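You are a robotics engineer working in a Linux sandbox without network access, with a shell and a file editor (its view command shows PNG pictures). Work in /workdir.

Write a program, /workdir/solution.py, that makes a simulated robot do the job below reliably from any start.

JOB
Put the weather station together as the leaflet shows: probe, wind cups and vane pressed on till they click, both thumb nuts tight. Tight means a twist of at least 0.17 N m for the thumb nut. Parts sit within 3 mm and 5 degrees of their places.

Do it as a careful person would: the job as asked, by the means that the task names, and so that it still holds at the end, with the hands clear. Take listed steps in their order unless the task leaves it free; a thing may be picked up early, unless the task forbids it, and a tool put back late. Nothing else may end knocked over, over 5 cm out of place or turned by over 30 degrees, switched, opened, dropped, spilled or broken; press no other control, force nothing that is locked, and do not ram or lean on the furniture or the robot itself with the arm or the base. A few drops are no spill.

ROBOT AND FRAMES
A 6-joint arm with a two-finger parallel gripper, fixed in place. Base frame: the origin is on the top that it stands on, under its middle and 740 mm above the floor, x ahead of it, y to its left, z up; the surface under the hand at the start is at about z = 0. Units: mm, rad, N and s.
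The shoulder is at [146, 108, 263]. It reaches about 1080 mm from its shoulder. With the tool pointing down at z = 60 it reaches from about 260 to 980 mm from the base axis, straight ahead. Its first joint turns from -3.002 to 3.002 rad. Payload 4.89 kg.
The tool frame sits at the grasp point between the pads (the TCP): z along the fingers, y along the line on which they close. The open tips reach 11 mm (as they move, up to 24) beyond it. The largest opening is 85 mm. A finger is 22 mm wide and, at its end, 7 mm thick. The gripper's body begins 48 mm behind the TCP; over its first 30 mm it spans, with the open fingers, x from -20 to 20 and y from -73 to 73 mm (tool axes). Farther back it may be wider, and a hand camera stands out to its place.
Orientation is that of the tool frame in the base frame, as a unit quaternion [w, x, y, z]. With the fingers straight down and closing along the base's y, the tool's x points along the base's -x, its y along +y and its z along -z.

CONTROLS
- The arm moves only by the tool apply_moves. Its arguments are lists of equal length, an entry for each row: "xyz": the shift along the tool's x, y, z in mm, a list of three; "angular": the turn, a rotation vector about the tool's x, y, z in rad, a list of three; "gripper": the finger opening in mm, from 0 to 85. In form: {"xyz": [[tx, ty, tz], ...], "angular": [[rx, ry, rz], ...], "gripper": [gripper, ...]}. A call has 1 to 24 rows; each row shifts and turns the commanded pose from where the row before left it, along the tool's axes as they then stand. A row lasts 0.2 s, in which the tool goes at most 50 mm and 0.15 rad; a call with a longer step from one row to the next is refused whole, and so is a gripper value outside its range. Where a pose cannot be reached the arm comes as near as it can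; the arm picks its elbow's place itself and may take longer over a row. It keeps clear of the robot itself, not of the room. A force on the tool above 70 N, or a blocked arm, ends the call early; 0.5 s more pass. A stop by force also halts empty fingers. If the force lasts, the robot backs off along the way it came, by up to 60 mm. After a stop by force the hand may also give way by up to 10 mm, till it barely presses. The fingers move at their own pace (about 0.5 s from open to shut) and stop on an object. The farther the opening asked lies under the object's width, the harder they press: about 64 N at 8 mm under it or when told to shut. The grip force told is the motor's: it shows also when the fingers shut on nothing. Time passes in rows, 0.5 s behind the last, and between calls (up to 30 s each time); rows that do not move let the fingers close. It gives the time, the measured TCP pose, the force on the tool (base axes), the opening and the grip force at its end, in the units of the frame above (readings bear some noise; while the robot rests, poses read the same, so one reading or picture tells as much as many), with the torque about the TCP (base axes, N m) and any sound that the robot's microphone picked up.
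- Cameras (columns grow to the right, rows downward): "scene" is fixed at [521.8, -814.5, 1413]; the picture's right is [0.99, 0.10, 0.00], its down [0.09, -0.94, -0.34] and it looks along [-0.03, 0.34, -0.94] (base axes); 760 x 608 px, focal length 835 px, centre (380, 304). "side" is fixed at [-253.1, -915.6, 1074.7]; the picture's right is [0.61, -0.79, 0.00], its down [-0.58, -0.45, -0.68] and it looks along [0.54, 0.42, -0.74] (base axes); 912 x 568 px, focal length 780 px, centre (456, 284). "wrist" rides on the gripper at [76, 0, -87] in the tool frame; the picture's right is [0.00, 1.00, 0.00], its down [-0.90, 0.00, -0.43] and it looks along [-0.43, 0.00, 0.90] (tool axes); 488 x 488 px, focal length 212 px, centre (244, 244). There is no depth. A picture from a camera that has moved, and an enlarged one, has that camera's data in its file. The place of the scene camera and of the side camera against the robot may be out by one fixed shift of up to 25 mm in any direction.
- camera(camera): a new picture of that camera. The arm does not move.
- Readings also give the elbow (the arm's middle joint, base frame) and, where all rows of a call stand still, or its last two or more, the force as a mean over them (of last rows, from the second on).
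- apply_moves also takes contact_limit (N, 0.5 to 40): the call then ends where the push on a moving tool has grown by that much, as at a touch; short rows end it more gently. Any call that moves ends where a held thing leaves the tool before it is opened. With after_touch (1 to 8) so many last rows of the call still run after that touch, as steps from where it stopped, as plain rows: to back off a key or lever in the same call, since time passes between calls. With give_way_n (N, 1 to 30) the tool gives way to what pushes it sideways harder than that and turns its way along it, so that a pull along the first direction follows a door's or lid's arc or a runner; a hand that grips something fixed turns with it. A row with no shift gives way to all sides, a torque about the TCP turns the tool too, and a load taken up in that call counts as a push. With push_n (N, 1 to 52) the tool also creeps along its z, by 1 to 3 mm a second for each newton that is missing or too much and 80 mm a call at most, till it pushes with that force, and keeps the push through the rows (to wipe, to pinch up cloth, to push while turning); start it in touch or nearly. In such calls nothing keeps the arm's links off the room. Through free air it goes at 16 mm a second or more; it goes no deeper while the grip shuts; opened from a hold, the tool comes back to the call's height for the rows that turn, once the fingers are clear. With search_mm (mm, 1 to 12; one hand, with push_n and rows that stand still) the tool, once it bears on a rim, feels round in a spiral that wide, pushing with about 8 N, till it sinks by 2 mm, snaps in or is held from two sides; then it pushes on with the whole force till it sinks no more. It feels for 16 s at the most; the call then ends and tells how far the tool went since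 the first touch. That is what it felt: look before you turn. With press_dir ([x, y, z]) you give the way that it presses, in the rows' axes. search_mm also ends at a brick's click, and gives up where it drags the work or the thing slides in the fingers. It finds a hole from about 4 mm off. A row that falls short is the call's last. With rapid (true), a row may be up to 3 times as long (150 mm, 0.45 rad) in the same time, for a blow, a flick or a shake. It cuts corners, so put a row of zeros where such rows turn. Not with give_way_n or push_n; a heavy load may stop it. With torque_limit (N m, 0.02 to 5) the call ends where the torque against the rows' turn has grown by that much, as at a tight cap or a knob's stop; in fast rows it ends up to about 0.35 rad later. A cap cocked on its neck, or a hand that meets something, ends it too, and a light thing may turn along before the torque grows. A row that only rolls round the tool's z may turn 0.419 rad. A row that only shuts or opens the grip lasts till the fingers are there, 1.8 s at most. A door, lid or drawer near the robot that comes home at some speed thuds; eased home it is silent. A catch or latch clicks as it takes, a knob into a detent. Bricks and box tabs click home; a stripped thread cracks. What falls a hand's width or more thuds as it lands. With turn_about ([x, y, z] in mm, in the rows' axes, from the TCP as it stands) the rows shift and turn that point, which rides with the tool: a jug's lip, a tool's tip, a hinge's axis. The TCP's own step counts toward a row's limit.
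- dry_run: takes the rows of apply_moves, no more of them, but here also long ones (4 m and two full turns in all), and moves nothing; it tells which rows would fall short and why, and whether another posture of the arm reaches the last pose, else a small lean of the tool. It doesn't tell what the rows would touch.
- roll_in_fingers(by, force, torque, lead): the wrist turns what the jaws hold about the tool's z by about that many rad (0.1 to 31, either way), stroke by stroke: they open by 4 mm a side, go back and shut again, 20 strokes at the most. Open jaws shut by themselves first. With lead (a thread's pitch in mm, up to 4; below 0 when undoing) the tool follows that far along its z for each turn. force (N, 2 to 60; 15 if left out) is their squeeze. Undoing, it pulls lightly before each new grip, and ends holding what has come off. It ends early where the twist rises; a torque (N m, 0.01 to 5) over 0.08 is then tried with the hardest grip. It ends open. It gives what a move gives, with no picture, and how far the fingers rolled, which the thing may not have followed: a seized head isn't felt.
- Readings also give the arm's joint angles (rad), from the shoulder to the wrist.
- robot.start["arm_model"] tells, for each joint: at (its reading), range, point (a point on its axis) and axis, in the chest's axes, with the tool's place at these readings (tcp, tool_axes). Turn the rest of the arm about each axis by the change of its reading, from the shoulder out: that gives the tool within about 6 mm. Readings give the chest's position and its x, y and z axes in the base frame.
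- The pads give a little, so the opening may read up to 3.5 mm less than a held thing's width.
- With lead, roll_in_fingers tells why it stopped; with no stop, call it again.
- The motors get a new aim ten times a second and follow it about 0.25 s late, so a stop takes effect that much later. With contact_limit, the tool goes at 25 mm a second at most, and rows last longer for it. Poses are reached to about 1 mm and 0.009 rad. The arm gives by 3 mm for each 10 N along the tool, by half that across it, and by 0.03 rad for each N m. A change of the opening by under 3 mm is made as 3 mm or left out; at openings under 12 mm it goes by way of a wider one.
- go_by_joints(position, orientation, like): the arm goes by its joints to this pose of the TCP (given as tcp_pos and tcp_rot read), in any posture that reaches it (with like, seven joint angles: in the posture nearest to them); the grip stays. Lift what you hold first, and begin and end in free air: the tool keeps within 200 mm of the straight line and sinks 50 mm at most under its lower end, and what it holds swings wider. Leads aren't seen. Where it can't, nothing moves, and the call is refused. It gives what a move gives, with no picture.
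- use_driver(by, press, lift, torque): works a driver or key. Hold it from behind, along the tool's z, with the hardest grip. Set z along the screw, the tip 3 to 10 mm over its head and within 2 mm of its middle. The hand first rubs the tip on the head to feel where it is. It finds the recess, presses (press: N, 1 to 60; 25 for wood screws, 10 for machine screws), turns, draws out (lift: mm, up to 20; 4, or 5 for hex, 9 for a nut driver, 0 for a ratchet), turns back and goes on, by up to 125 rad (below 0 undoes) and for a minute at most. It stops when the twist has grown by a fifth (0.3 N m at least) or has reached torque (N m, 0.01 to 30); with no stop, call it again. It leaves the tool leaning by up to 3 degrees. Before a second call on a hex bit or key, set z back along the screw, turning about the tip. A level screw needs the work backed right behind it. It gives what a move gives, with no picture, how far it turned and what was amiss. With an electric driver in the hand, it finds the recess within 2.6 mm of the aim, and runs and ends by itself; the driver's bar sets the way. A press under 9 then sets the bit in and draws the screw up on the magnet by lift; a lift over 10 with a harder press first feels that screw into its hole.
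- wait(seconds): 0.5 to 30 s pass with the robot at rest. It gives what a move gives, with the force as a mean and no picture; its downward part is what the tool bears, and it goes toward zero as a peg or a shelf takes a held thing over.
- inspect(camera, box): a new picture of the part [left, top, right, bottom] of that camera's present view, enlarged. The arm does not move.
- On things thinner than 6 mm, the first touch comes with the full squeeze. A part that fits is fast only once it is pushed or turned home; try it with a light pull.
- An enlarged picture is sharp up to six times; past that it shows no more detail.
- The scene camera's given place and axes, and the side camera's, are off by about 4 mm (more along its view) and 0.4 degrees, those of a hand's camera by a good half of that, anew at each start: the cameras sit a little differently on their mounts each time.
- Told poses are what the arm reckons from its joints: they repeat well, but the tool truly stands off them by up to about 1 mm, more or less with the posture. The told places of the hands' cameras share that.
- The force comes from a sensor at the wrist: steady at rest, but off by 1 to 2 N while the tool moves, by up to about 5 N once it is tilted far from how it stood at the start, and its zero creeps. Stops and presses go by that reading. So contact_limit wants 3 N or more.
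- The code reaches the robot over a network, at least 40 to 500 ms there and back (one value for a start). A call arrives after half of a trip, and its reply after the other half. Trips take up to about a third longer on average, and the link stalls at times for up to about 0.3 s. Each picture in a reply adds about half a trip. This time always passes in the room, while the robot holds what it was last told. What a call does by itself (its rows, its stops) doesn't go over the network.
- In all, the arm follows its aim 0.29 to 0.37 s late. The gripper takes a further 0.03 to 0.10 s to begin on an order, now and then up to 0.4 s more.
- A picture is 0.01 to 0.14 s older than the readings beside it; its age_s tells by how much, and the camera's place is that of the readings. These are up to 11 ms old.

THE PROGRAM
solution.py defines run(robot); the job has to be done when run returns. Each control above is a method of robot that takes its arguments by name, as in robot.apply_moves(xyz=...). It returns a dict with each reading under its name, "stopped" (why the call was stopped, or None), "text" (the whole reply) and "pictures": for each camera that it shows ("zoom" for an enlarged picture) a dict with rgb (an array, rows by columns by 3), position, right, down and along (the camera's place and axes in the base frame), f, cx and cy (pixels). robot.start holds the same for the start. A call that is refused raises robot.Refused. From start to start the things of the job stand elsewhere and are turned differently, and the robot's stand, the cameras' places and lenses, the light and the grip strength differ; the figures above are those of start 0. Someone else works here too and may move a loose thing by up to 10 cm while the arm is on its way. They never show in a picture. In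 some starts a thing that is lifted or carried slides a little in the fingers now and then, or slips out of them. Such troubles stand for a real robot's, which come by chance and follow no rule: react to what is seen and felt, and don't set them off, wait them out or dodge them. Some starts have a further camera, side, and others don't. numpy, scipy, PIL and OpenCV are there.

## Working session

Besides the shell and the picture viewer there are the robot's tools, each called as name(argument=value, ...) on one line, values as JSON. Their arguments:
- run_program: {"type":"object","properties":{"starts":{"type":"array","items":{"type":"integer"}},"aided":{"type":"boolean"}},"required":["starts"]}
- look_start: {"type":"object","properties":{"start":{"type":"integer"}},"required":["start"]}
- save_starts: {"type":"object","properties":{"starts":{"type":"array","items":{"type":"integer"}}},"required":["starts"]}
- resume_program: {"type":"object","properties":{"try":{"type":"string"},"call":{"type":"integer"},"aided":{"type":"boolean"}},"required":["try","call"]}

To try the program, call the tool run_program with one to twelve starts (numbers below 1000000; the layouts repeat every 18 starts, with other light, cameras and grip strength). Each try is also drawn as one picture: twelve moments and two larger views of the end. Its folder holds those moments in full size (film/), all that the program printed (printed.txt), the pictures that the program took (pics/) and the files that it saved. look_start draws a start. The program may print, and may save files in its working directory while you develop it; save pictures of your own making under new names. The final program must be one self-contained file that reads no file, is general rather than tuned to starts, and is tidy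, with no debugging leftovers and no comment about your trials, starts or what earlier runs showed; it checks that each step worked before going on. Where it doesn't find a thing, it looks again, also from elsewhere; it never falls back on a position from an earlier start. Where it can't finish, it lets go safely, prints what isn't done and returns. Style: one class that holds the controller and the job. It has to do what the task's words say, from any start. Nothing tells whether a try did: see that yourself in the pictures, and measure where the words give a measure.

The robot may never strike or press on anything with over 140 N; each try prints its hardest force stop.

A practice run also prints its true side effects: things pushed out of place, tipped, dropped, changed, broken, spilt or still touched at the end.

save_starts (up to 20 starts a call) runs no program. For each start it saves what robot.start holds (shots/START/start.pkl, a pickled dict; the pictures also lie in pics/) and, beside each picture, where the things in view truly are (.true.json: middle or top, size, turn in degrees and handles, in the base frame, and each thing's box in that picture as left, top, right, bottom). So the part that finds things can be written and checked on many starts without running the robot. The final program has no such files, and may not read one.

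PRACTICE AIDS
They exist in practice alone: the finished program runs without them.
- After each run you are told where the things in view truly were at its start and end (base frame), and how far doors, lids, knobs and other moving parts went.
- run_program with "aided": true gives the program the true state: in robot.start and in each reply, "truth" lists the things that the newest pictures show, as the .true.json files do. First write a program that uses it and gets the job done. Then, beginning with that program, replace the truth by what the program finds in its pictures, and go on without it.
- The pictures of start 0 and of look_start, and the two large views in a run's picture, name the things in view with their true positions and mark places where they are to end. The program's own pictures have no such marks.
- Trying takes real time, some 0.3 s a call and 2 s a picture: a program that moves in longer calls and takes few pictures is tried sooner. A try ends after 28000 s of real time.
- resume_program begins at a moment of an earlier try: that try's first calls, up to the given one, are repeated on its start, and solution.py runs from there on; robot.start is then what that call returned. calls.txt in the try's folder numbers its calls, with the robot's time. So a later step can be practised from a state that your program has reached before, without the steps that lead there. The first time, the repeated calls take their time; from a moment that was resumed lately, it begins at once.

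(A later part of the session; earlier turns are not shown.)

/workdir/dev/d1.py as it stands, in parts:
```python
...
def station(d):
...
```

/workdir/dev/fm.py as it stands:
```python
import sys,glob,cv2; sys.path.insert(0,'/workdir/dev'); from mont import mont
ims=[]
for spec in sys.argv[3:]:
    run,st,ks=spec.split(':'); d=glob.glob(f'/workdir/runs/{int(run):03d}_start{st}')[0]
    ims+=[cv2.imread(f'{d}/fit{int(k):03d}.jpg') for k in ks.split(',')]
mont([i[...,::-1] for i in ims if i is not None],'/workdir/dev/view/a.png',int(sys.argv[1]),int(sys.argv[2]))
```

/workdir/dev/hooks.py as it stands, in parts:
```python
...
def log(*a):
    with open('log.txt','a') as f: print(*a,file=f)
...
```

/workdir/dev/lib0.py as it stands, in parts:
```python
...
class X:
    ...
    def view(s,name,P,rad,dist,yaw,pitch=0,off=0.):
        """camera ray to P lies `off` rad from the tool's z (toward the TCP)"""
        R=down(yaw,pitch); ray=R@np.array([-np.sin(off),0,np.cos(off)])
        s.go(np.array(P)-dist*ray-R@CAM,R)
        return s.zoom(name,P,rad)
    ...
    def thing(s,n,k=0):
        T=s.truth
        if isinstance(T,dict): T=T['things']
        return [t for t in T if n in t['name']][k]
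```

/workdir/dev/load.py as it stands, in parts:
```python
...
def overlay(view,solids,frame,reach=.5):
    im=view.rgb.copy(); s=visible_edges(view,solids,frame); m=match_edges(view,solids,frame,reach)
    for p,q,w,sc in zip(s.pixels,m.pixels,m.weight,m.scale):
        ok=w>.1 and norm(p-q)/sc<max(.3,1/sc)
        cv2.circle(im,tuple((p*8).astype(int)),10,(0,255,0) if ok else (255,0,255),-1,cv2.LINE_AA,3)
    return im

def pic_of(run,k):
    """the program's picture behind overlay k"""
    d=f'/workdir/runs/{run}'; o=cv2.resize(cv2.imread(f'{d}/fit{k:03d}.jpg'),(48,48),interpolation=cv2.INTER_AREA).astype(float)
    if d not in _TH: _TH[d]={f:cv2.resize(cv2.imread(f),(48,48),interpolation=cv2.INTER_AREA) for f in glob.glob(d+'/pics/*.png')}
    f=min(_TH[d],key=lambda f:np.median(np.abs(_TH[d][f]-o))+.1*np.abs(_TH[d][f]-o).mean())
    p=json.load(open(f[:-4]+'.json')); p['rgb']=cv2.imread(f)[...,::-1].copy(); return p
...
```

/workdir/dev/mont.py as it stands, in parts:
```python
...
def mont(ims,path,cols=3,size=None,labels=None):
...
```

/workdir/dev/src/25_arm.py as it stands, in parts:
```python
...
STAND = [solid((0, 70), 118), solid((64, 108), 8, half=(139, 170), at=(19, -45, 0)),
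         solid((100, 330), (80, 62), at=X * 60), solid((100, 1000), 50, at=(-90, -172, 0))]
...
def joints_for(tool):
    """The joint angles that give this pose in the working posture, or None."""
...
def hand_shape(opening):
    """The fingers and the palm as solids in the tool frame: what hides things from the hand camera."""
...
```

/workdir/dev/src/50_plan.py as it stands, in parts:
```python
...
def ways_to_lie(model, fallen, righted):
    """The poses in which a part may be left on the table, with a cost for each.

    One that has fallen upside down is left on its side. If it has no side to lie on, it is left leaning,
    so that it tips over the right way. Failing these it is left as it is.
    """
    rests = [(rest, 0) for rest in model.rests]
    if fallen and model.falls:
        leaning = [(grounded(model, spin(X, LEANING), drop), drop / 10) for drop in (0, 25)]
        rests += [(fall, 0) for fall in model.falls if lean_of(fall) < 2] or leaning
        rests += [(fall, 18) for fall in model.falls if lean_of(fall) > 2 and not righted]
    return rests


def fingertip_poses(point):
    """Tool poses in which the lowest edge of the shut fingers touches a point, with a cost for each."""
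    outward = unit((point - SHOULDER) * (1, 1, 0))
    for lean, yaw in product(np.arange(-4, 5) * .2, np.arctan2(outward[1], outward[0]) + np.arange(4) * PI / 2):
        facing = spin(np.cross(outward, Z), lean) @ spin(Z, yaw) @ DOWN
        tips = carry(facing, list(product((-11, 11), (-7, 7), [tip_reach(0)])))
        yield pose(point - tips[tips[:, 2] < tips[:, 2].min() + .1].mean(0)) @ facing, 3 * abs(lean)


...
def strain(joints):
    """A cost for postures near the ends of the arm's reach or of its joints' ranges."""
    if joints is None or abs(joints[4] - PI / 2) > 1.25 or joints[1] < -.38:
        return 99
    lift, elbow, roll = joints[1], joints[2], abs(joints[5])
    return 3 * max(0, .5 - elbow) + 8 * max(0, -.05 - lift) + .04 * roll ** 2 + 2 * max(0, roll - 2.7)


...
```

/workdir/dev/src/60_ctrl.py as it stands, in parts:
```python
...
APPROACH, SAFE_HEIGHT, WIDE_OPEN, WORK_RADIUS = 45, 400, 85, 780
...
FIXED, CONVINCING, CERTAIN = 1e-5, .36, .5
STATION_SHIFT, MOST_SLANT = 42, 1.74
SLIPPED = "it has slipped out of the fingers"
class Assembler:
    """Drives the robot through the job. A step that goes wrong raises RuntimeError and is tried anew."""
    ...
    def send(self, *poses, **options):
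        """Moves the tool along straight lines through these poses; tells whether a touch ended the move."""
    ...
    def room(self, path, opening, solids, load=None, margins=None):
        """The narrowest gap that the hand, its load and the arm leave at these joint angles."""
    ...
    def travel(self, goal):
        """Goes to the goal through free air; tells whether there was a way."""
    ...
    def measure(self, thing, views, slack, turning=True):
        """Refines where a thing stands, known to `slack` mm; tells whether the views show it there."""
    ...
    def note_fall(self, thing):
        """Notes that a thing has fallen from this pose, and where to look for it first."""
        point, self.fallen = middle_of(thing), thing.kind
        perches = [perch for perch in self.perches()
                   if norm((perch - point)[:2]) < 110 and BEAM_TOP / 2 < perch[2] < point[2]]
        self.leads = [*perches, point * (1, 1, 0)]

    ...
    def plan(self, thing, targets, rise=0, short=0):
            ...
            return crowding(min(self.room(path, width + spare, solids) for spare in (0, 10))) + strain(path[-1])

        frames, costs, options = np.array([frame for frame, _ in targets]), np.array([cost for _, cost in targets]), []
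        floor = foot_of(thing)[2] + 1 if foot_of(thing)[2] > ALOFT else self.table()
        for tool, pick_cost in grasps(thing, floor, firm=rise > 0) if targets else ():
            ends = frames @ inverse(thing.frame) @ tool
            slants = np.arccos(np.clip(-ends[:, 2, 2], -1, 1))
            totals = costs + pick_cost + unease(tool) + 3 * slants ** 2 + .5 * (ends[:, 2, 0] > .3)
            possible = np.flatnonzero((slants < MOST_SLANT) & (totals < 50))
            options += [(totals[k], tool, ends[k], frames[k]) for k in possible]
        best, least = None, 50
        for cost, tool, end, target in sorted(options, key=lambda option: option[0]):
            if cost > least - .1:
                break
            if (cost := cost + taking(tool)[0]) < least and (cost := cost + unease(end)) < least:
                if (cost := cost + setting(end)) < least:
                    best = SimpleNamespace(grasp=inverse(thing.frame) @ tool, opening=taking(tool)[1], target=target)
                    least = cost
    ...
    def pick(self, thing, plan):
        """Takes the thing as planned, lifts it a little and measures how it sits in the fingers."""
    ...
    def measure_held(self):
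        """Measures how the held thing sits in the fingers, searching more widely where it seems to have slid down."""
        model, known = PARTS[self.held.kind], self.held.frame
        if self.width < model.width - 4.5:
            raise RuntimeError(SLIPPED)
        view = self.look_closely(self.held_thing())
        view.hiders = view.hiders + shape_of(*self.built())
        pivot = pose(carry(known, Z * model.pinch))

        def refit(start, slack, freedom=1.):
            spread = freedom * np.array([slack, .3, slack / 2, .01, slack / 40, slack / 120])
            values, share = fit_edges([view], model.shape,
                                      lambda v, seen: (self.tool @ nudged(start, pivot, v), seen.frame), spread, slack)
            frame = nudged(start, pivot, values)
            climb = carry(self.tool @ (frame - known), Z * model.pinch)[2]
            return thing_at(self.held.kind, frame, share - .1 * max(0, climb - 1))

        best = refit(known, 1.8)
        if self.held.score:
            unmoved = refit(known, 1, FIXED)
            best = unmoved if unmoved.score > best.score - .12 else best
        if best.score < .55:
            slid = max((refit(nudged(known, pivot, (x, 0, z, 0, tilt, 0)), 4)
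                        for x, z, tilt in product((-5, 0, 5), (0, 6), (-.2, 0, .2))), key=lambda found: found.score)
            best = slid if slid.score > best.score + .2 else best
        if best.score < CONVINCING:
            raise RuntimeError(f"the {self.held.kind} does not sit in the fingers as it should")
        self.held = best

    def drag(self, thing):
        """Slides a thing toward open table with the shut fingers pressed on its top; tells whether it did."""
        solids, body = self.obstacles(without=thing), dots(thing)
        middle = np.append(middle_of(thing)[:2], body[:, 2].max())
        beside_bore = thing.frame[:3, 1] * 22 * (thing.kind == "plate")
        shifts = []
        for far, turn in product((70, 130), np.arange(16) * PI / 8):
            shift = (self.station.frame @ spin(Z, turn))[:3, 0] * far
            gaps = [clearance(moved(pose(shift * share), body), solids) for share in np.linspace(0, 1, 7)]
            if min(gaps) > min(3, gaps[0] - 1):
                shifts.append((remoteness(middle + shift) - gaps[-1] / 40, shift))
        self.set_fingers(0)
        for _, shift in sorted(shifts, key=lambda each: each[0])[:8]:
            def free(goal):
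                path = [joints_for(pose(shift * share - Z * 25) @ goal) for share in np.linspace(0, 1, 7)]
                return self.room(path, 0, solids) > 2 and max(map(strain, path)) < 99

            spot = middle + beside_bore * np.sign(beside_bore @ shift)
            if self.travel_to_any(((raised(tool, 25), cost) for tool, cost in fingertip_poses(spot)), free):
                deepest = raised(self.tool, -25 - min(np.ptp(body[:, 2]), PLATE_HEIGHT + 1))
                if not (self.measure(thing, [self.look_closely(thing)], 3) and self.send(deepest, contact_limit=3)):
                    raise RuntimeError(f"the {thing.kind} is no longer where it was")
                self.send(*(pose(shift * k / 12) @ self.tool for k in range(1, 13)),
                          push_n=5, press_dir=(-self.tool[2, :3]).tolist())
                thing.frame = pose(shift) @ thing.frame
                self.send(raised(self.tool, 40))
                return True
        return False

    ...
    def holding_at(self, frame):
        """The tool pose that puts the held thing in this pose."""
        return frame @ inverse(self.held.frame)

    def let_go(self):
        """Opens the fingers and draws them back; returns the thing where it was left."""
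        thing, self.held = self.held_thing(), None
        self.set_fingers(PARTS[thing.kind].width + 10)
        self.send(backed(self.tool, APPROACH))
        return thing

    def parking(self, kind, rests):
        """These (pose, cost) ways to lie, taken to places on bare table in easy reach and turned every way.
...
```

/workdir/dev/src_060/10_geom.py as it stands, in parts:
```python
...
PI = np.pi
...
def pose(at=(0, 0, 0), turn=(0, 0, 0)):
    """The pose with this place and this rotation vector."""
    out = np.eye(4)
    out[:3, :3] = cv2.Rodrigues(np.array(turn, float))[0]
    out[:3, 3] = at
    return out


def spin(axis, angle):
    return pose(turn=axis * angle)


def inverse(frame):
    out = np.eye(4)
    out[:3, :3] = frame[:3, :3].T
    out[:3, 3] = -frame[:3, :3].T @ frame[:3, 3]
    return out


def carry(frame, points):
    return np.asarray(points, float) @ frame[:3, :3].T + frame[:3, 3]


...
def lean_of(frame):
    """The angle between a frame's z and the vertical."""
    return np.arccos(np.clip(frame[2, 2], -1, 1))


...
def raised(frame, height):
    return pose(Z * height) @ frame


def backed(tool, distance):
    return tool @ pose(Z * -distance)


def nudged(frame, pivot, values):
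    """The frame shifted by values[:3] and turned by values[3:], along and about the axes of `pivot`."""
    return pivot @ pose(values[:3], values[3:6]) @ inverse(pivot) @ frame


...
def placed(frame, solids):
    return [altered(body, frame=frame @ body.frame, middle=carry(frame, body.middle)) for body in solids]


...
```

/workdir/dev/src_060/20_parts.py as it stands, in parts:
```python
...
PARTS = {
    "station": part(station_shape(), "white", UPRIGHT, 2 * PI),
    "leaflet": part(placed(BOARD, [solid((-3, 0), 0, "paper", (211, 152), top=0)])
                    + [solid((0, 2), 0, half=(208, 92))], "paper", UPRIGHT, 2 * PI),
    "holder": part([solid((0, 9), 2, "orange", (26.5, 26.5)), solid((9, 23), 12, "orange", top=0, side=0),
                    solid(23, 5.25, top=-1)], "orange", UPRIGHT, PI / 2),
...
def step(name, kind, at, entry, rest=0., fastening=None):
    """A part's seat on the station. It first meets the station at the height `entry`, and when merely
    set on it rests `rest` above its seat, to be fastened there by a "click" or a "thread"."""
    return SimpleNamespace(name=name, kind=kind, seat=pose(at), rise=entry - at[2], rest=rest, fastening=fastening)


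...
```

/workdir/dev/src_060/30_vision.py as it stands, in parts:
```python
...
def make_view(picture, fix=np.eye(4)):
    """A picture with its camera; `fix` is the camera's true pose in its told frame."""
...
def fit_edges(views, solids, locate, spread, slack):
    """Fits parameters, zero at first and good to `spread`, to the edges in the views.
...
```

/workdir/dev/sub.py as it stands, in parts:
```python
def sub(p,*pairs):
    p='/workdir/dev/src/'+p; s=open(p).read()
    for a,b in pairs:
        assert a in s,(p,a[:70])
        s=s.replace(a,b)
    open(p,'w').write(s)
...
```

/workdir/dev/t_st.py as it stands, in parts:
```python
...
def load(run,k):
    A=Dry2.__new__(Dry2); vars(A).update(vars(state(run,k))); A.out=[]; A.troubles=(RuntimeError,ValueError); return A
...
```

```bash
cd /workdir; cat > /tmp/ed3.py <<'E'
exec(open('/workdir/dev/sub.py').read())
sub('50_plan.py',
('''        rests += [(fall, 0) for fall in model.falls if lean_of(fall) < 2] or leaning
''','''        sideways = [(fall @ spin(Z, k * PI / 6), 0) for fall in model.falls if 1 < lean_of(fall) < 2 for k in range(6)]
        rests += sideways or [(fall, 0) for fall in model.falls if lean_of(fall) < 1] or leaning
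'''),
('product(np.arange(-4, 5) * .2,','product(np.arange(-5, 6) * .2,'))
sub('60_ctrl.py',
('''            possible = np.flatnonzero((slants < MOST_SLANT) & (totals < 50))
''','''            level = np.abs(ends[:, 2, 1]) < (1 if rise else MOST_ROLL)
            possible = np.flatnonzero((slants < MOST_SLANT) & level & (totals < 50))
'''),
('STATION_SHIFT, MOST_SLANT = 42, 1.74','STATION_SHIFT, MOST_SLANT, MOST_ROLL = 42, 1.74, .7'),
('''        beside_bore = thing.frame[:3, 1] * 22 * (thing.kind == "plate")
''','''        lengthwise = {"plate": (22, 40), "lid": (0, 40)}.get(thing.kind, (0,))
'''),
('''        for _, shift in sorted(shifts, key=lambda each: each[0])[:8]:
''','''        for along, (_, shift) in product(lengthwise, sorted(shifts, key=lambda each: each[0])[:8]):
'''),
('''            spot = middle + beside_bore * np.sign(beside_bore @ shift)
''','''            spot = middle + thing.frame[:3, 1] * np.copysign(along, thing.frame[:3, 1] @ shift)
'''))
E
python3 /tmp/ed3.py; awk 'length>120' dev/src/*.py
(timeout 500 python3 dev/t_st.py "[go('062_start279',3,p,y,0,False,3) for p,y in (((133,-116,0),35),((140,-150,0),100),((160,-40,0),0),((100,-190,0),60),((170,-100,0),0))]" > /tmp/a.txt 2>&1 & timeout 500 python3 dev/t_st.py "[go('062_start282',6,(643,386,0),y,2,rounds=3) for y in (0,40,90)]" > /tmp/b.txt 2>&1; wait); cat /tmp/a.txt /tmp/b.txt
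```

```text
== 062_start279 3 (133, -116, 0) 35
   ERR the fingers cannot get at the plate
  -> [] [ 133. -116.    8.] 1s
   ERR the fingers cannot get at the plate
  -> [] [ 133. -116.    8.] 1s
   ERR the fingers cannot get at the plate
  -> [] [ 133. -116.    8.] 1s
== 062_start279 3 (140, -150, 0) 100
  -> [] [ 210. -152.    8.] 1s
   pick slants 32 32 lean 0 [504.  74.  88.] SEAT 0s
== 062_start279 3 (160, -40, 0) 0
   ERR the fingers cannot get at the plate
  -> [] [160. -40.   8.] 1s
   ERR the fingers cannot get at the plate
  -> [] [160. -40.   8.] 1s
   ERR the fingers cannot get at the plate
  -> [] [160. -40.   8.] 1s
== 062_start279 3 (100, -190, 0) 60
   ERR the fingers cannot get at the plate
  -> [] [ 100. -190.    8.] 2s
   ERR the fingers cannot get at the plate
  -> [] [ 100. -190.    8.] 2s
   ERR the fingers cannot get at the plate
  -> [] [ 100. -190.    8.] 2s
== 062_start279 3 (170, -100, 0) 0
   ERR the fingers cannot get at the plate
  -> [] [ 170. -100.    8.] 1s
   ERR the fingers cannot get at the plate
  -> [] [ 170. -100.    8.] 1s
   ERR the fingers cannot get at the plate
  -> [] [ 170. -100.    8.] 1s
== 062_start282 6 (643, 386, 0) 0
   pick slants 55 35 lean 90 [472. 264.  13.]   -> ['park90'] [644. 385.  12.] 1s
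   pick slants 32 58 lean 0 [514. 122. 120.] SEAT 1s
== 062_start282 6 (643, 386, 0) 40
   pick slants 55 35 lean 90 [472. 264.  13.]   -> ['park90'] [644. 385.  12.] 1s
   pick slants 32 58 lean 0 [514. 122. 120.] SEAT 1s
== 062_start282 6 (643, 386, 0) 90
   pick slants 55 35 lean 90 [472. 264.  13.]   -> ['park90'] [644. 385.  12.] 1s
   pick slants 32 58 lean 0 [514. 122. 120.] SEAT 1s
```

```bash
cd /workdir; cat > /tmp/d.py <<'E'
import sys; sys.argv=sys.argv[:1]
exec(open('/workdir/dev/t_st.py').read())
A=load('062_start279',3); solids=STAND
for p in ((190,-100,16),(170,-100,16),(156,-149,16),(150,-130,16),(160,-80,16)):
    print(p)
    for tool,c in fingertip_poses(np.array(p,float)):
        j=joints_for(tool); j2=joints_for(raised(tool,25)); j3=joints_for(backed(tool,25))
        if j is not None and A.room([j],0,solids)>-5: print('   slant %.0f'%np.degrees(PI-lean_of(tool)),'x-axis',tool[:3,0].round(1),'strain %.1f'%strain(j),'room %.0f'%A.room([j],0,solids),'raised %.0f'%A.room([j2],0,solids),'backed %.0f'%A.room([j3],0,solids),j.round(2))
E
python3 /tmp/d.py
```

```text
(190, -100, 16)
   slant 57 x-axis [-0.4  0.3  0.8] strain 0.0 room 19 raised 13 backed 24 [-1.01  0.52  2.39  1.94  1.87 -0.2 ]
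   slant 57 x-axis [-0.6 -0.8  0. ] strain 0.1 room 11 raised 17 backed 24 [-1.01  0.53  2.38  1.94  1.87 -1.77]
   slant 57 x-axis [ 0.4 -0.3 -0.8] strain 0.8 room -4 raised 13 backed 9 [-1.01  0.52  2.39  1.94  1.87  2.94]
   slant 57 x-axis [ 0.6  0.8 -0. ] strain 0.1 room 11 raised 17 backed 24 [-1.01  0.53  2.38  1.94  1.87  1.37]
   slant 46 x-axis [-0.6  0.4  0.7] strain 0.0 room 19 raised 11 backed 22 [-1.05  0.37  2.53  2.14  1.85 -0.28]
   slant 46 x-axis [-0.6 -0.8  0. ] strain 0.1 room 7 raised 16 backed 22 [-1.05  0.39  2.52  2.15  1.85 -1.85]
   slant 46 x-axis [ 0.6 -0.4 -0.7] strain 0.6 room 19 raised 11 backed 22 [-1.05  0.37  2.53  2.14  1.85  2.86]
   slant 46 x-axis [ 0.6  0.8 -0. ] strain 0.1 room 21 raised 16 backed 22 [-1.05  0.39  2.52  2.15  1.85  1.29]
   slant 34 x-axis [-0.7  0.5  0.6] strain 0.0 room 11 raised 10 backed 20 [-1.11  0.24  2.68  2.36  1.82 -0.38]
   slant 34 x-axis [-0.6 -0.8 -0. ] strain 0.2 room -1 raised 13 backed 21 [-1.11  0.25  2.67  2.37  1.82 -1.95]
   slant 34 x-axis [ 0.7 -0.5 -0.6] strain 0.4 room 11 raised 10 backed 20 [-1.11  0.24  2.68  2.36  1.82  2.76]
   slant 34 x-axis [ 0.6  0.8 -0. ] strain 0.1 room 13 raised 13 backed 21 [-1.11  0.25  2.67  2.37  1.82  1.19]
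(170, -100, 16)
   slant 57 x-axis [-0.4  0.4  0.8] strain 0.0 room 5 raised -3 backed 16 [-1.11  0.5   2.43  1.97  1.88 -0.21]
   slant 57 x-axis [ 0.4 -0.4 -0.8] strain 0.8 room -4 raised -3 backed 9 [-1.11  0.5   2.43  1.97  1.88  2.93]
   slant 57 x-axis [ 0.7  0.7 -0. ] strain 0.1 room 10 raised -0 backed 19 [-1.11  0.52  2.43  1.98  1.88  1.36]
   slant 46 x-axis [-0.5  0.5  0.7] strain 0.0 room -4 raised -5 backed 10 [-1.15  0.36  2.57  2.18  1.86 -0.3 ]
   slant 46 x-axis [ 0.5 -0.5 -0.7] strain 0.6 room -4 raised -5 backed 10 [-1.15  0.36  2.57  2.18  1.86  2.84]
   slant 46 x-axis [ 0.7  0.7 -0. ] strain 0.1 room 2 raised -2 backed 13 [-1.15  0.37  2.57  2.18  1.86  1.28]
(156, -149, 16)
(150, -130, 16)
(160, -80, 16)
   slant 57 x-axis [-0.4  0.3  0.8] strain 0.0 room -1 raised -7 backed 10 [-1.07  0.49  2.49  2.02  1.9  -0.22]
   slant 57 x-axis [ 0.4 -0.3 -0.8] strain 0.8 room -4 raised -7 backed 9 [-1.07  0.49  2.49  2.02  1.9   2.92]
   slant 57 x-axis [ 0.6  0.8 -0. ] strain 0.1 room 1 raised -5 backed 13 [-1.07  0.5   2.49  2.03  1.9   1.35]
```

```bash
cd /workdir; grep -A22 ">fit louver plate 3" runs/062_start278/log.txt | cut -c1-200; python3 dev/sm.py 62 290 | tail -2 | cut -c1-1500; grep -A90 ">fit wind vane" runs/062_start290/log.txt | grep "held\|TOUCH\|^!" | cut -c1-190 | head -40
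```

```text
>fit louver plate 3 #129
>find plate #129
>survey #129
  fit31 measure 0.95 [ 1.07 -1.18  0.  ] [-0.     0.    -0.006] 
  at [ 243. -302.    9.] r 353.0
>pick plate  #136
  fit32 measure 0.98 [ 0.06 -0.   -0.  ] [-0.     0.    -0.001] 
!pick RuntimeError('the fingers did not close on the plate') tcp [ 242. -301.   67.] F [-0.1 -0.2 -0.4]
>recover louver plate 3 #150
  fit33 measure 0.57 [-0.06  1.08  0.  ] [ 0.    -0.     0.004] 
>find plate #156
  fit34 measure 0.82 [0.22 0.72 0.  ] [-0.     0.    -0.005] 
  at [ 167. -242.    9.] r 265.0
>pick plate  #160
  fit35 measure 1.00 [0.31 0.18 0.  ] [ 0.     0.    -0.002] 
  fit36 refit 0.98 [ 0.06 -0.18 -0.31] [ 0.004 -0.001  0.   ] 
  held plate 0.98 err [ 1.4 -0.5  1.1] lean 0.5 0
  width 54.1 lean 18.0
>put_down louver plate 3 #171
  #173 t314.2 apply_moves {'contact_limit': 4} z[486.7, -56.7, 24.1] F[1.5, 0.6, 1.4] T[0.02, 0.22, -0.08] w54.1 stop=stopped in row 1: TOUCH {}
>find plate #175
  fit37 measure 0.82 [-0.43 -1.54  0.  ] [-0.     0.     0.001] 
  at [476. -90.   9.] r 425.0
cups#443: .87 .82 h.87 L0 | .84 h.81 h.72 H [-0.3 -0.2 1.7] f101 among 0.9 lean 0.0 seen [-109.9 0.2 96.6] -119.9 fast False PRESS_HOME top 1.33 SNAP f102 among 0.88 lean 0.0 seen [-109.9 0.3 95. ] -119.9 t125
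vane#492: .79 .85 h.81 L10 | .71 h.48 h.11 h.28 h.51 h.53 h.44 h.43 h.56 h.46 h.49 h.59 h.44 h.53 h.56 h.45 h.45 h.58 h.31 h.25 h.19 .70 h.51 h.41 h.51 h.52 h.44 h.41 h.42 h.53 h.49 h.52 h.44 h.42 h.44 h.53 h.40 h.41 h.54 h.22 h.24 h.21 h.48 h.40 h.25 h.52 h.55 h.46 h.47 h.54 h.50 h.52 h.55 h.46 h.45 h.54 h.40 h.42 h.54 h.27 h.25 h.24 h.48 h.39 h.29 h.52 h.52 h.44 h.46 h.55 h.50 h.53 h.42 h.46 h.47 h.55 h.51 h.41 h.57 h.30 h.25 h.24 h.44 h.16 h.19 h.41 h.41 h.45 h.43 h.53 h.43 h.43 h.54 h.36 h.52 h.53 h.46 h.43 h.55 h.27 h.26 h.24 h.47 h.11 h.22 h.39 h.30 h.28 h.33 h.53 h.47 h.46 h.46 h.43 h.43 h.52 h.41 h.41 h.53 h.41 h.26 h.53 h.50 h.39 h.28 h.44 h.47 h.41 h.42 h.50 h.45 h.39 h.45 h.41 h.42 h.51 h.38 h.38 h.53 h.27 h.26 h.24 h.48 h.43 h.44 h.48 h.46 h.43 h.40 h.50 h.50 h.48 h.49 h.41 h.40 h.48 h.52 h.44 h.53 h.28 h.28 h.22 [the wind vane would not go on') tcp [502. 5. 166.] F [-0.3 3.6 4.1]] RECOVER .68 PUT_DOWN .84 .74 h.71 L41 | .82 h.62 h.26 H [0. -0.1 1.3] f275 among 0.8 lean 0.0 seen [195.1 0.1 96.6] -0.4 fast False PRESS_HOME top 1.22 SNAP f276 among 0.79 lean 0.0 seen [195.2 0.2 95. ] -0.4 t285 TRUTH []
  held vane 0.81 err [-0.1  0.2  0.2] lean 97.4 97
  held vane 0.48 err [-1.5  0.5 -0.6] lean 2.3 2
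  #516 t1423.2 apply_moves {'contact_limit': 7} z[502.8, 3.4, 148.2] F[-0.1, 3.1, 4.6] T[-0.46, -0.39, 0.29] w22.1 stop=stopped in row 1: TOUCH {}
  held vane 0.41 err [-0.5  1.  -0.5] lean 0.1 2
  #524 t1437.9 apply_moves {'contact_limit': 7} z[502.5, 2.6, 147.6] F[-0.4, 3.2, 4.7] T[-0.47, -0.39, 0.28] w22.1 stop=stopped in row 1: TOUCH {}
  held vane 0.4 err [-0.9  0.4 -0.9] lean 0.0 3
  #534 t1455.4 apply_moves {'contact_limit': 7} z[503.9, 2.5, 147.8] F[-1.0, 3.1, 4.9] T[-0.47, -0.36, 0.29] w22.1 stop=stopped in row 1: TOUCH {}
```

```bash
cd /workdir; grep -A40 ">fit wind vane" runs/062_start290/log.txt | grep "fit[0-9]" | head -8 | cut -c1-120; python3 dev/fm.py 3 520 62:290:105,106,107,126,127,273
```

```text
  fit103 measure 0.79 [0.39 0.   0.01] [0.009 0.019 0.   ] 
  fit104 measure 0.85 [-0.35 -0.09  0.04] [-0.006 -0.007 -0.007] 
  fit105 refit 0.81 [-0.12  0.43  0.28] [ 0.003 -0.002  0.015] 
  fit106 measure 0.71 [ 1.22 -1.5   0.  ] [-0.  0.  0.] 
  fit107 refit 0.48 [-0.67 -0.15 -0.25] [-0.017  0.018  0.033] 
  fit108 refit 0.11 [-0.  0. -0.] [-0. -0.  0.] 
  fit109 refit 0.28 [ 6.25  0.01 -1.8 ] [ 0.001 -0.19  -0.008] 
  fit110 refit 0.51 [ 4.6   0.12 -0.78] [-0.008  0.022  0.04 ] 
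```

View /workdir/dev/view/a.png

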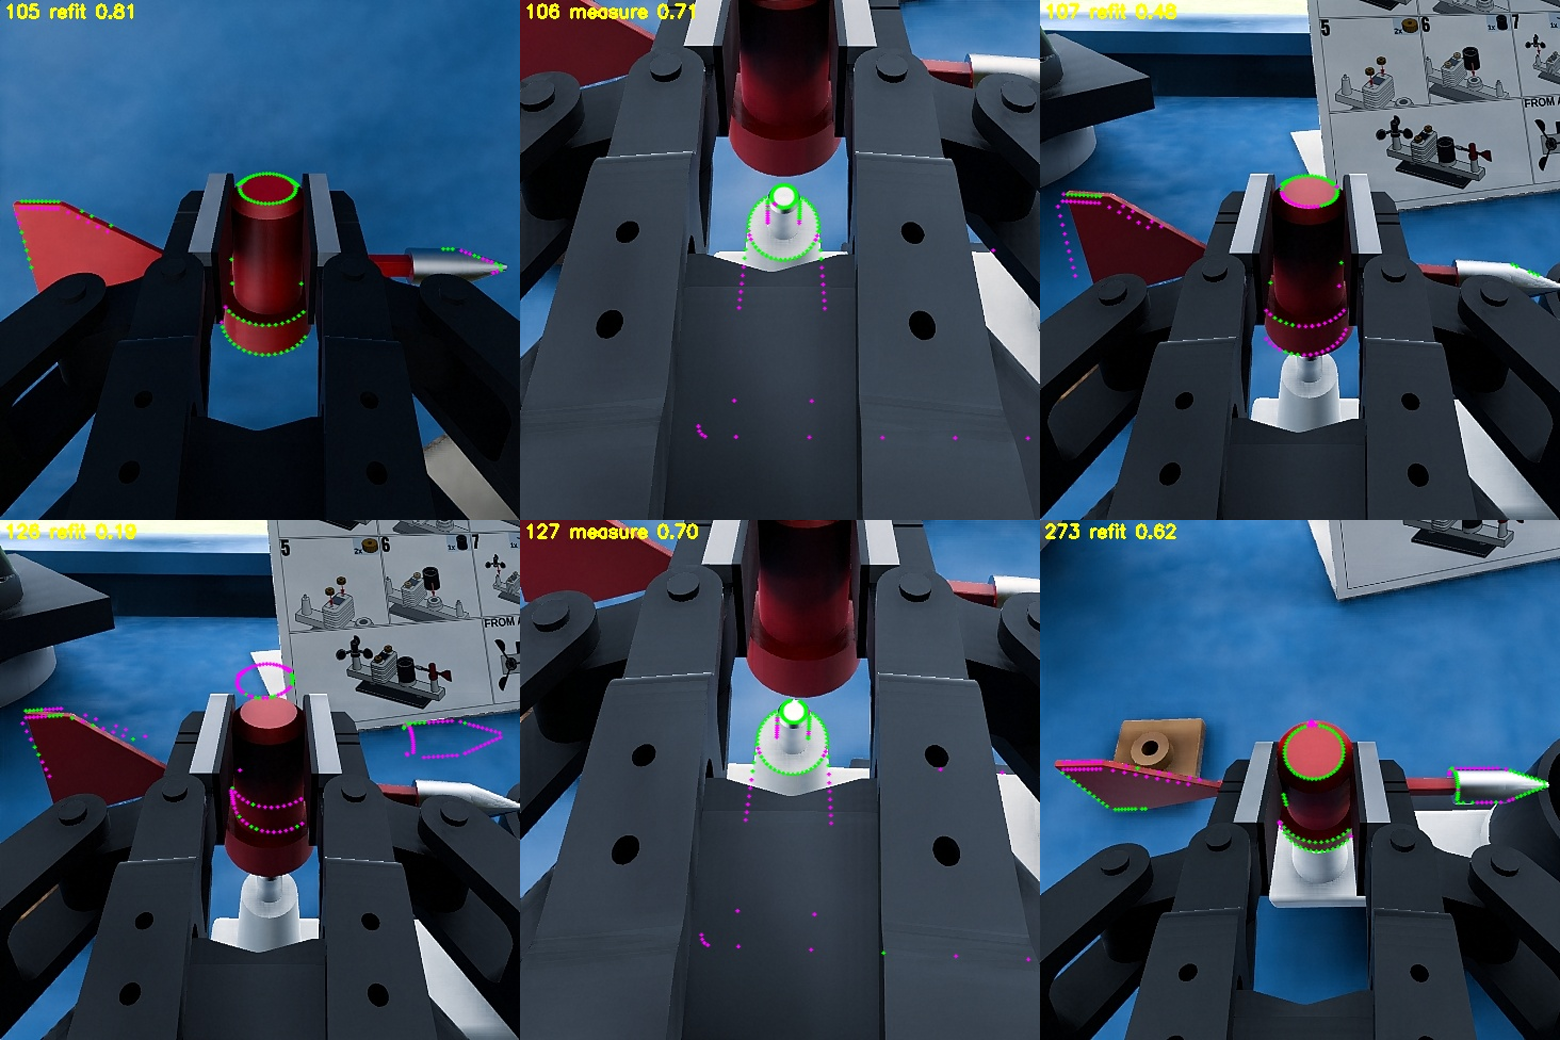

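```bash
cd /workdir; cat > /tmp/h.py <<'E'
import sys; sys.argv=sys.argv[:1]
exec(open('/workdir/dev/t_st.py').read())
run='062_start290'; A=load(run,9); model=PARTS['vane']
def vw(k):
    v=make_view(pic_of(run,k),A.fixes['wrist']); v.tool=v.told@inverse(A.mount); v.hiders=placed(v.tool,hand_shape(22.1)); return v
t=[x for x in A.things if x.kind=='vane'][0]
v=vw(103); print(A.measure(t,[v],3),t.score); v=vw(104); print(A.measure(t,[v],2),t.score)
tool=backed(v.tool,-APPROACH); known=inverse(tool)@t.frame; known[1,3]-=carry(known,Z*model.pinch)[1]
def refit(view,known,start,slack,roll):
    pivot=pose(carry(known,Z*model.pinch)); spread=np.array([slack,.3,slack/2,.01,slack/40,slack/120,roll])
    f=lambda v:nudged(start,pivot,v)@spin(Z,v[6])
    values,share=fit_edges([view],model.shape,lambda v,seen:(view.tool@f(v),seen.frame),spread,slack)
    return f(values),share,values
v=vw(105); known,s,_=refit(v,known,known,3,1e-5); known,s,_=refit(v,known,known,1.8,1e-5); print('first',s)
v=vw(107); ims=[]
for slack,roll in ((1.8,1e-5),(1.8,.02),(1.8,.05),(4,1e-5),(4,.05),(4,.1)):
    f,s,val=refit(v,known,known,slack,roll); print(slack,roll,round(s,2),val.round(3),'lean',np.degrees(lean_of(v.tool@f)).round(1),(v.tool@f)[:3,3].round(1)); ims.append(overlay(v,model.shape,v.tool@f))
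mont(ims,'/workdir/dev/view/a.png',3,520)
E
python3 /tmp/h.py
```

```text
True 0.7384859
True 0.7384859
first 0.8066666666666666
1.8 1e-05 0.66 [ 0.094 -0.005 -1.307  0.     0.037 -0.014  0.   ] lean 2.3 [490.5  15.8 122.2]
1.8 0.02 0.8 [-0.351 -0.006 -0.795 -0.018  0.031 -0.014 -0.073] lean 2.0 [490.3  16.  121.8]
1.8 0.05 0.81 [-0.263 -0.032 -0.911 -0.004  0.032 -0.015 -0.09 ] lean 2.1 [490.4  16.  121.9]
4 1e-05 0.45 [-0.316  0.036 -0.38  -0.011  0.025  0.039 -0.   ] lean 2.7 [488.6  14.6 121.9]
4 0.05 0.83 [-0.145 -0.038 -1.061 -0.004  0.034 -0.016 -0.091] lean 2.2 [490.5  15.9 122. ]
4 0.1 0.82 [-1.46e-01 -3.80e-02 -1.06e+00 -1.00e-03  3.40e-02 -1.60e-02 -9.40e-02] lean 2.2 [490.5  15.9 122. ]
```

View /workdir/dev/view/a.png

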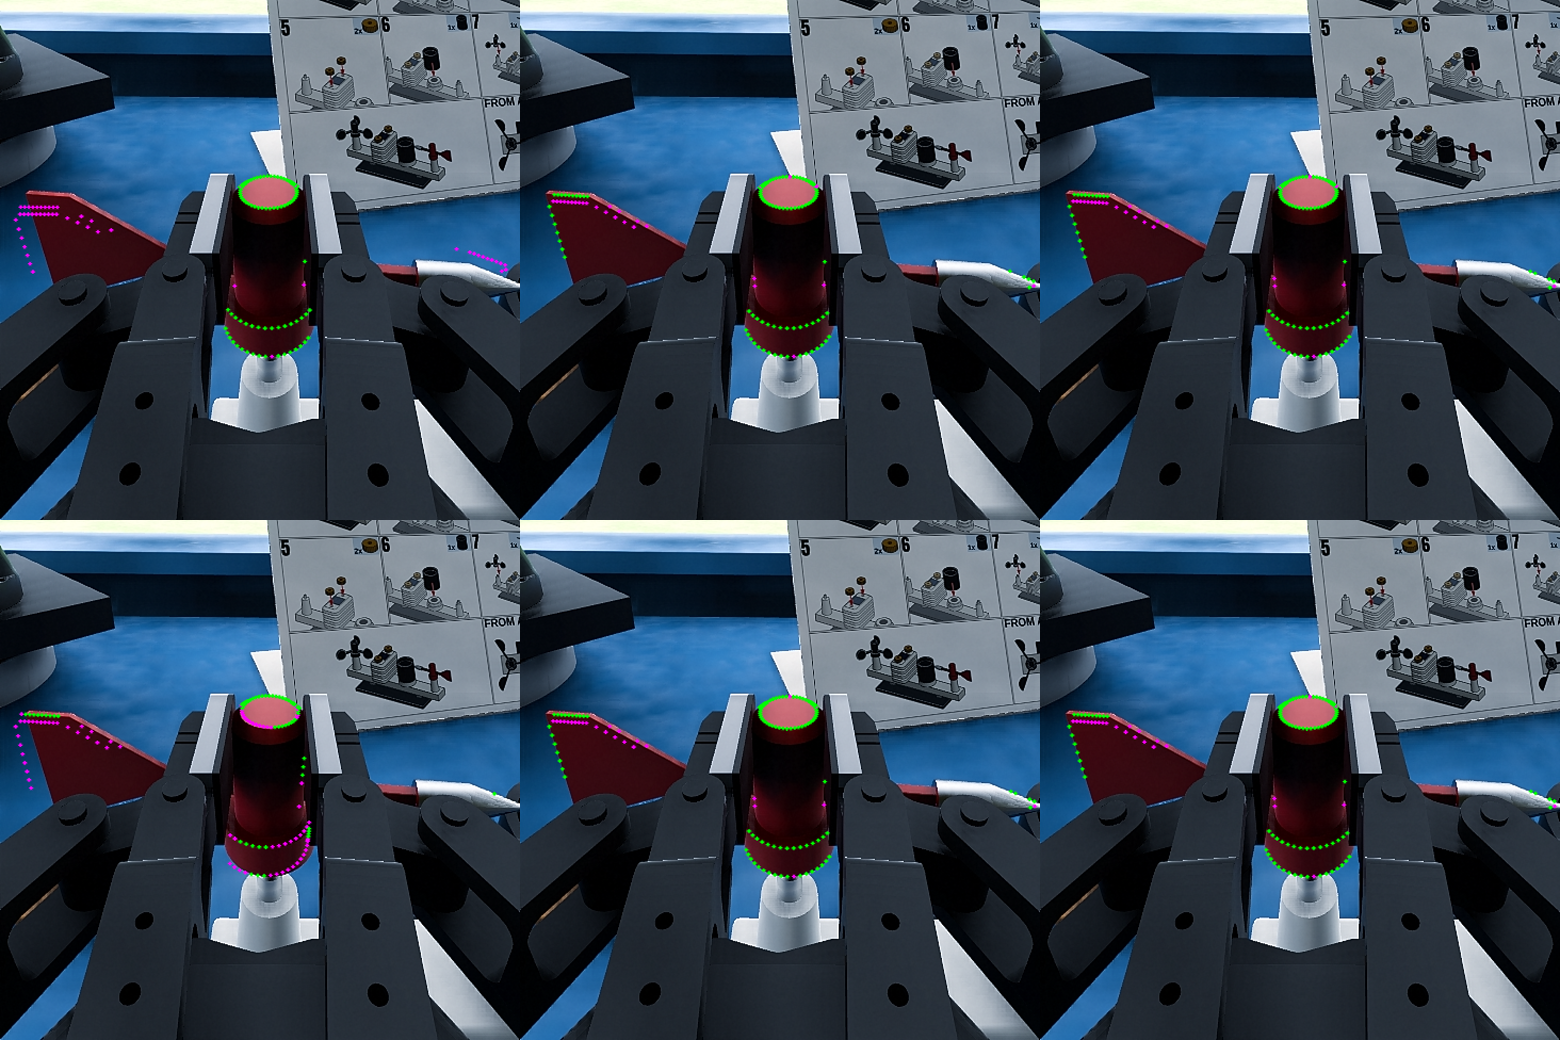

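```bash
cd /workdir; cat > /tmp/ed4.py <<'E'
exec(open('/workdir/dev/sub.py').read())
sub('60_ctrl.py',
('''        pivot = pose(carry(known, Z * model.pinch))

        def refit(start, slack, freedom=1.):
            spread = freedom * np.array([slack, .3, slack / 2, .01, slack / 40, slack / 120])
            values, share = fit_edges([view], model.shape,
                                      lambda v, seen: (self.tool @ nudged(start, pivot, v), seen.frame), spread, slack)
            frame = nudged(start, pivot, values)
''','''        pivot = pose(carry(known, Z * model.pinch))
        roll = .02 if self.held.kind in ("wheel", "vane") else FIXED

        def posed(start, values):
            return nudged(start, pivot, values) @ spin(Z, values[6])

        def refit(start, slack, freedom=1.):
            spread = freedom * np.array([slack, .3, slack / 2, .01, slack / 40, slack / 120, slack * roll])
            values, share = fit_edges([view], model.shape,
                                      lambda v, seen: (self.tool @ posed(start, v), seen.frame), spread, slack)
            frame = posed(start, values)
'''))
E
python3 /tmp/ed4.py; awk 'length>120' dev/src/*.py; cat > dev/nut.py <<'E'


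# dev: one nut and the funnel are first laid upside down; the nuts are not run down (rest/seat as real)
_bring=Assembler.bring; _S={}
def bring(self,step,thing):
    m=PARTS[step.kind]; k=int(self.station.frame[0,3]*7)%2
    if self.done in(5+k,7 if k else -1) and _S.get(self.done,0)<3:
        lean=lean_of(thing.frame)
        if lean>2 or (step.kind=='funnel' and _S.get(self.done,0)==2): _S[self.done]=3
        else:
            _S[self.done]=_S.get(self.done,0)+1; rest=m.falls[int(lean>1)]
            plan=self.plan(thing,self.parking(step.kind,[(rest@spin(Z,j*PI/6),0) for j in range(6)]))
            if plan:
                log('DROP to',np.degrees(lean_of(rest)).round()); self.pick(thing,plan)
                if self.travel(raised(self.holding_at(plan.target),25)):
                    self.send(raised(self.tool,-29),contact_limit=4); self.note_fall(self.let_go())
                raise RuntimeError('DROPPED %d'%_S[self.done])
    return _bring(self,step,thing)
Assembler.bring=bring
def tighten(self,step): pass
Assembler.tighten=tighten
_cp=Assembler.check_part
def check_part(self,step):
    if step.kind=='nut': self.fitted[-1].frame=raised(step.seat,step.rest)
    return _cp(self,step)
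Assembler.check_part=check_part
E
dev/mk.sh dev/hooks.py dev/nut.py dev/e6.py
```

```text
(no output)
```

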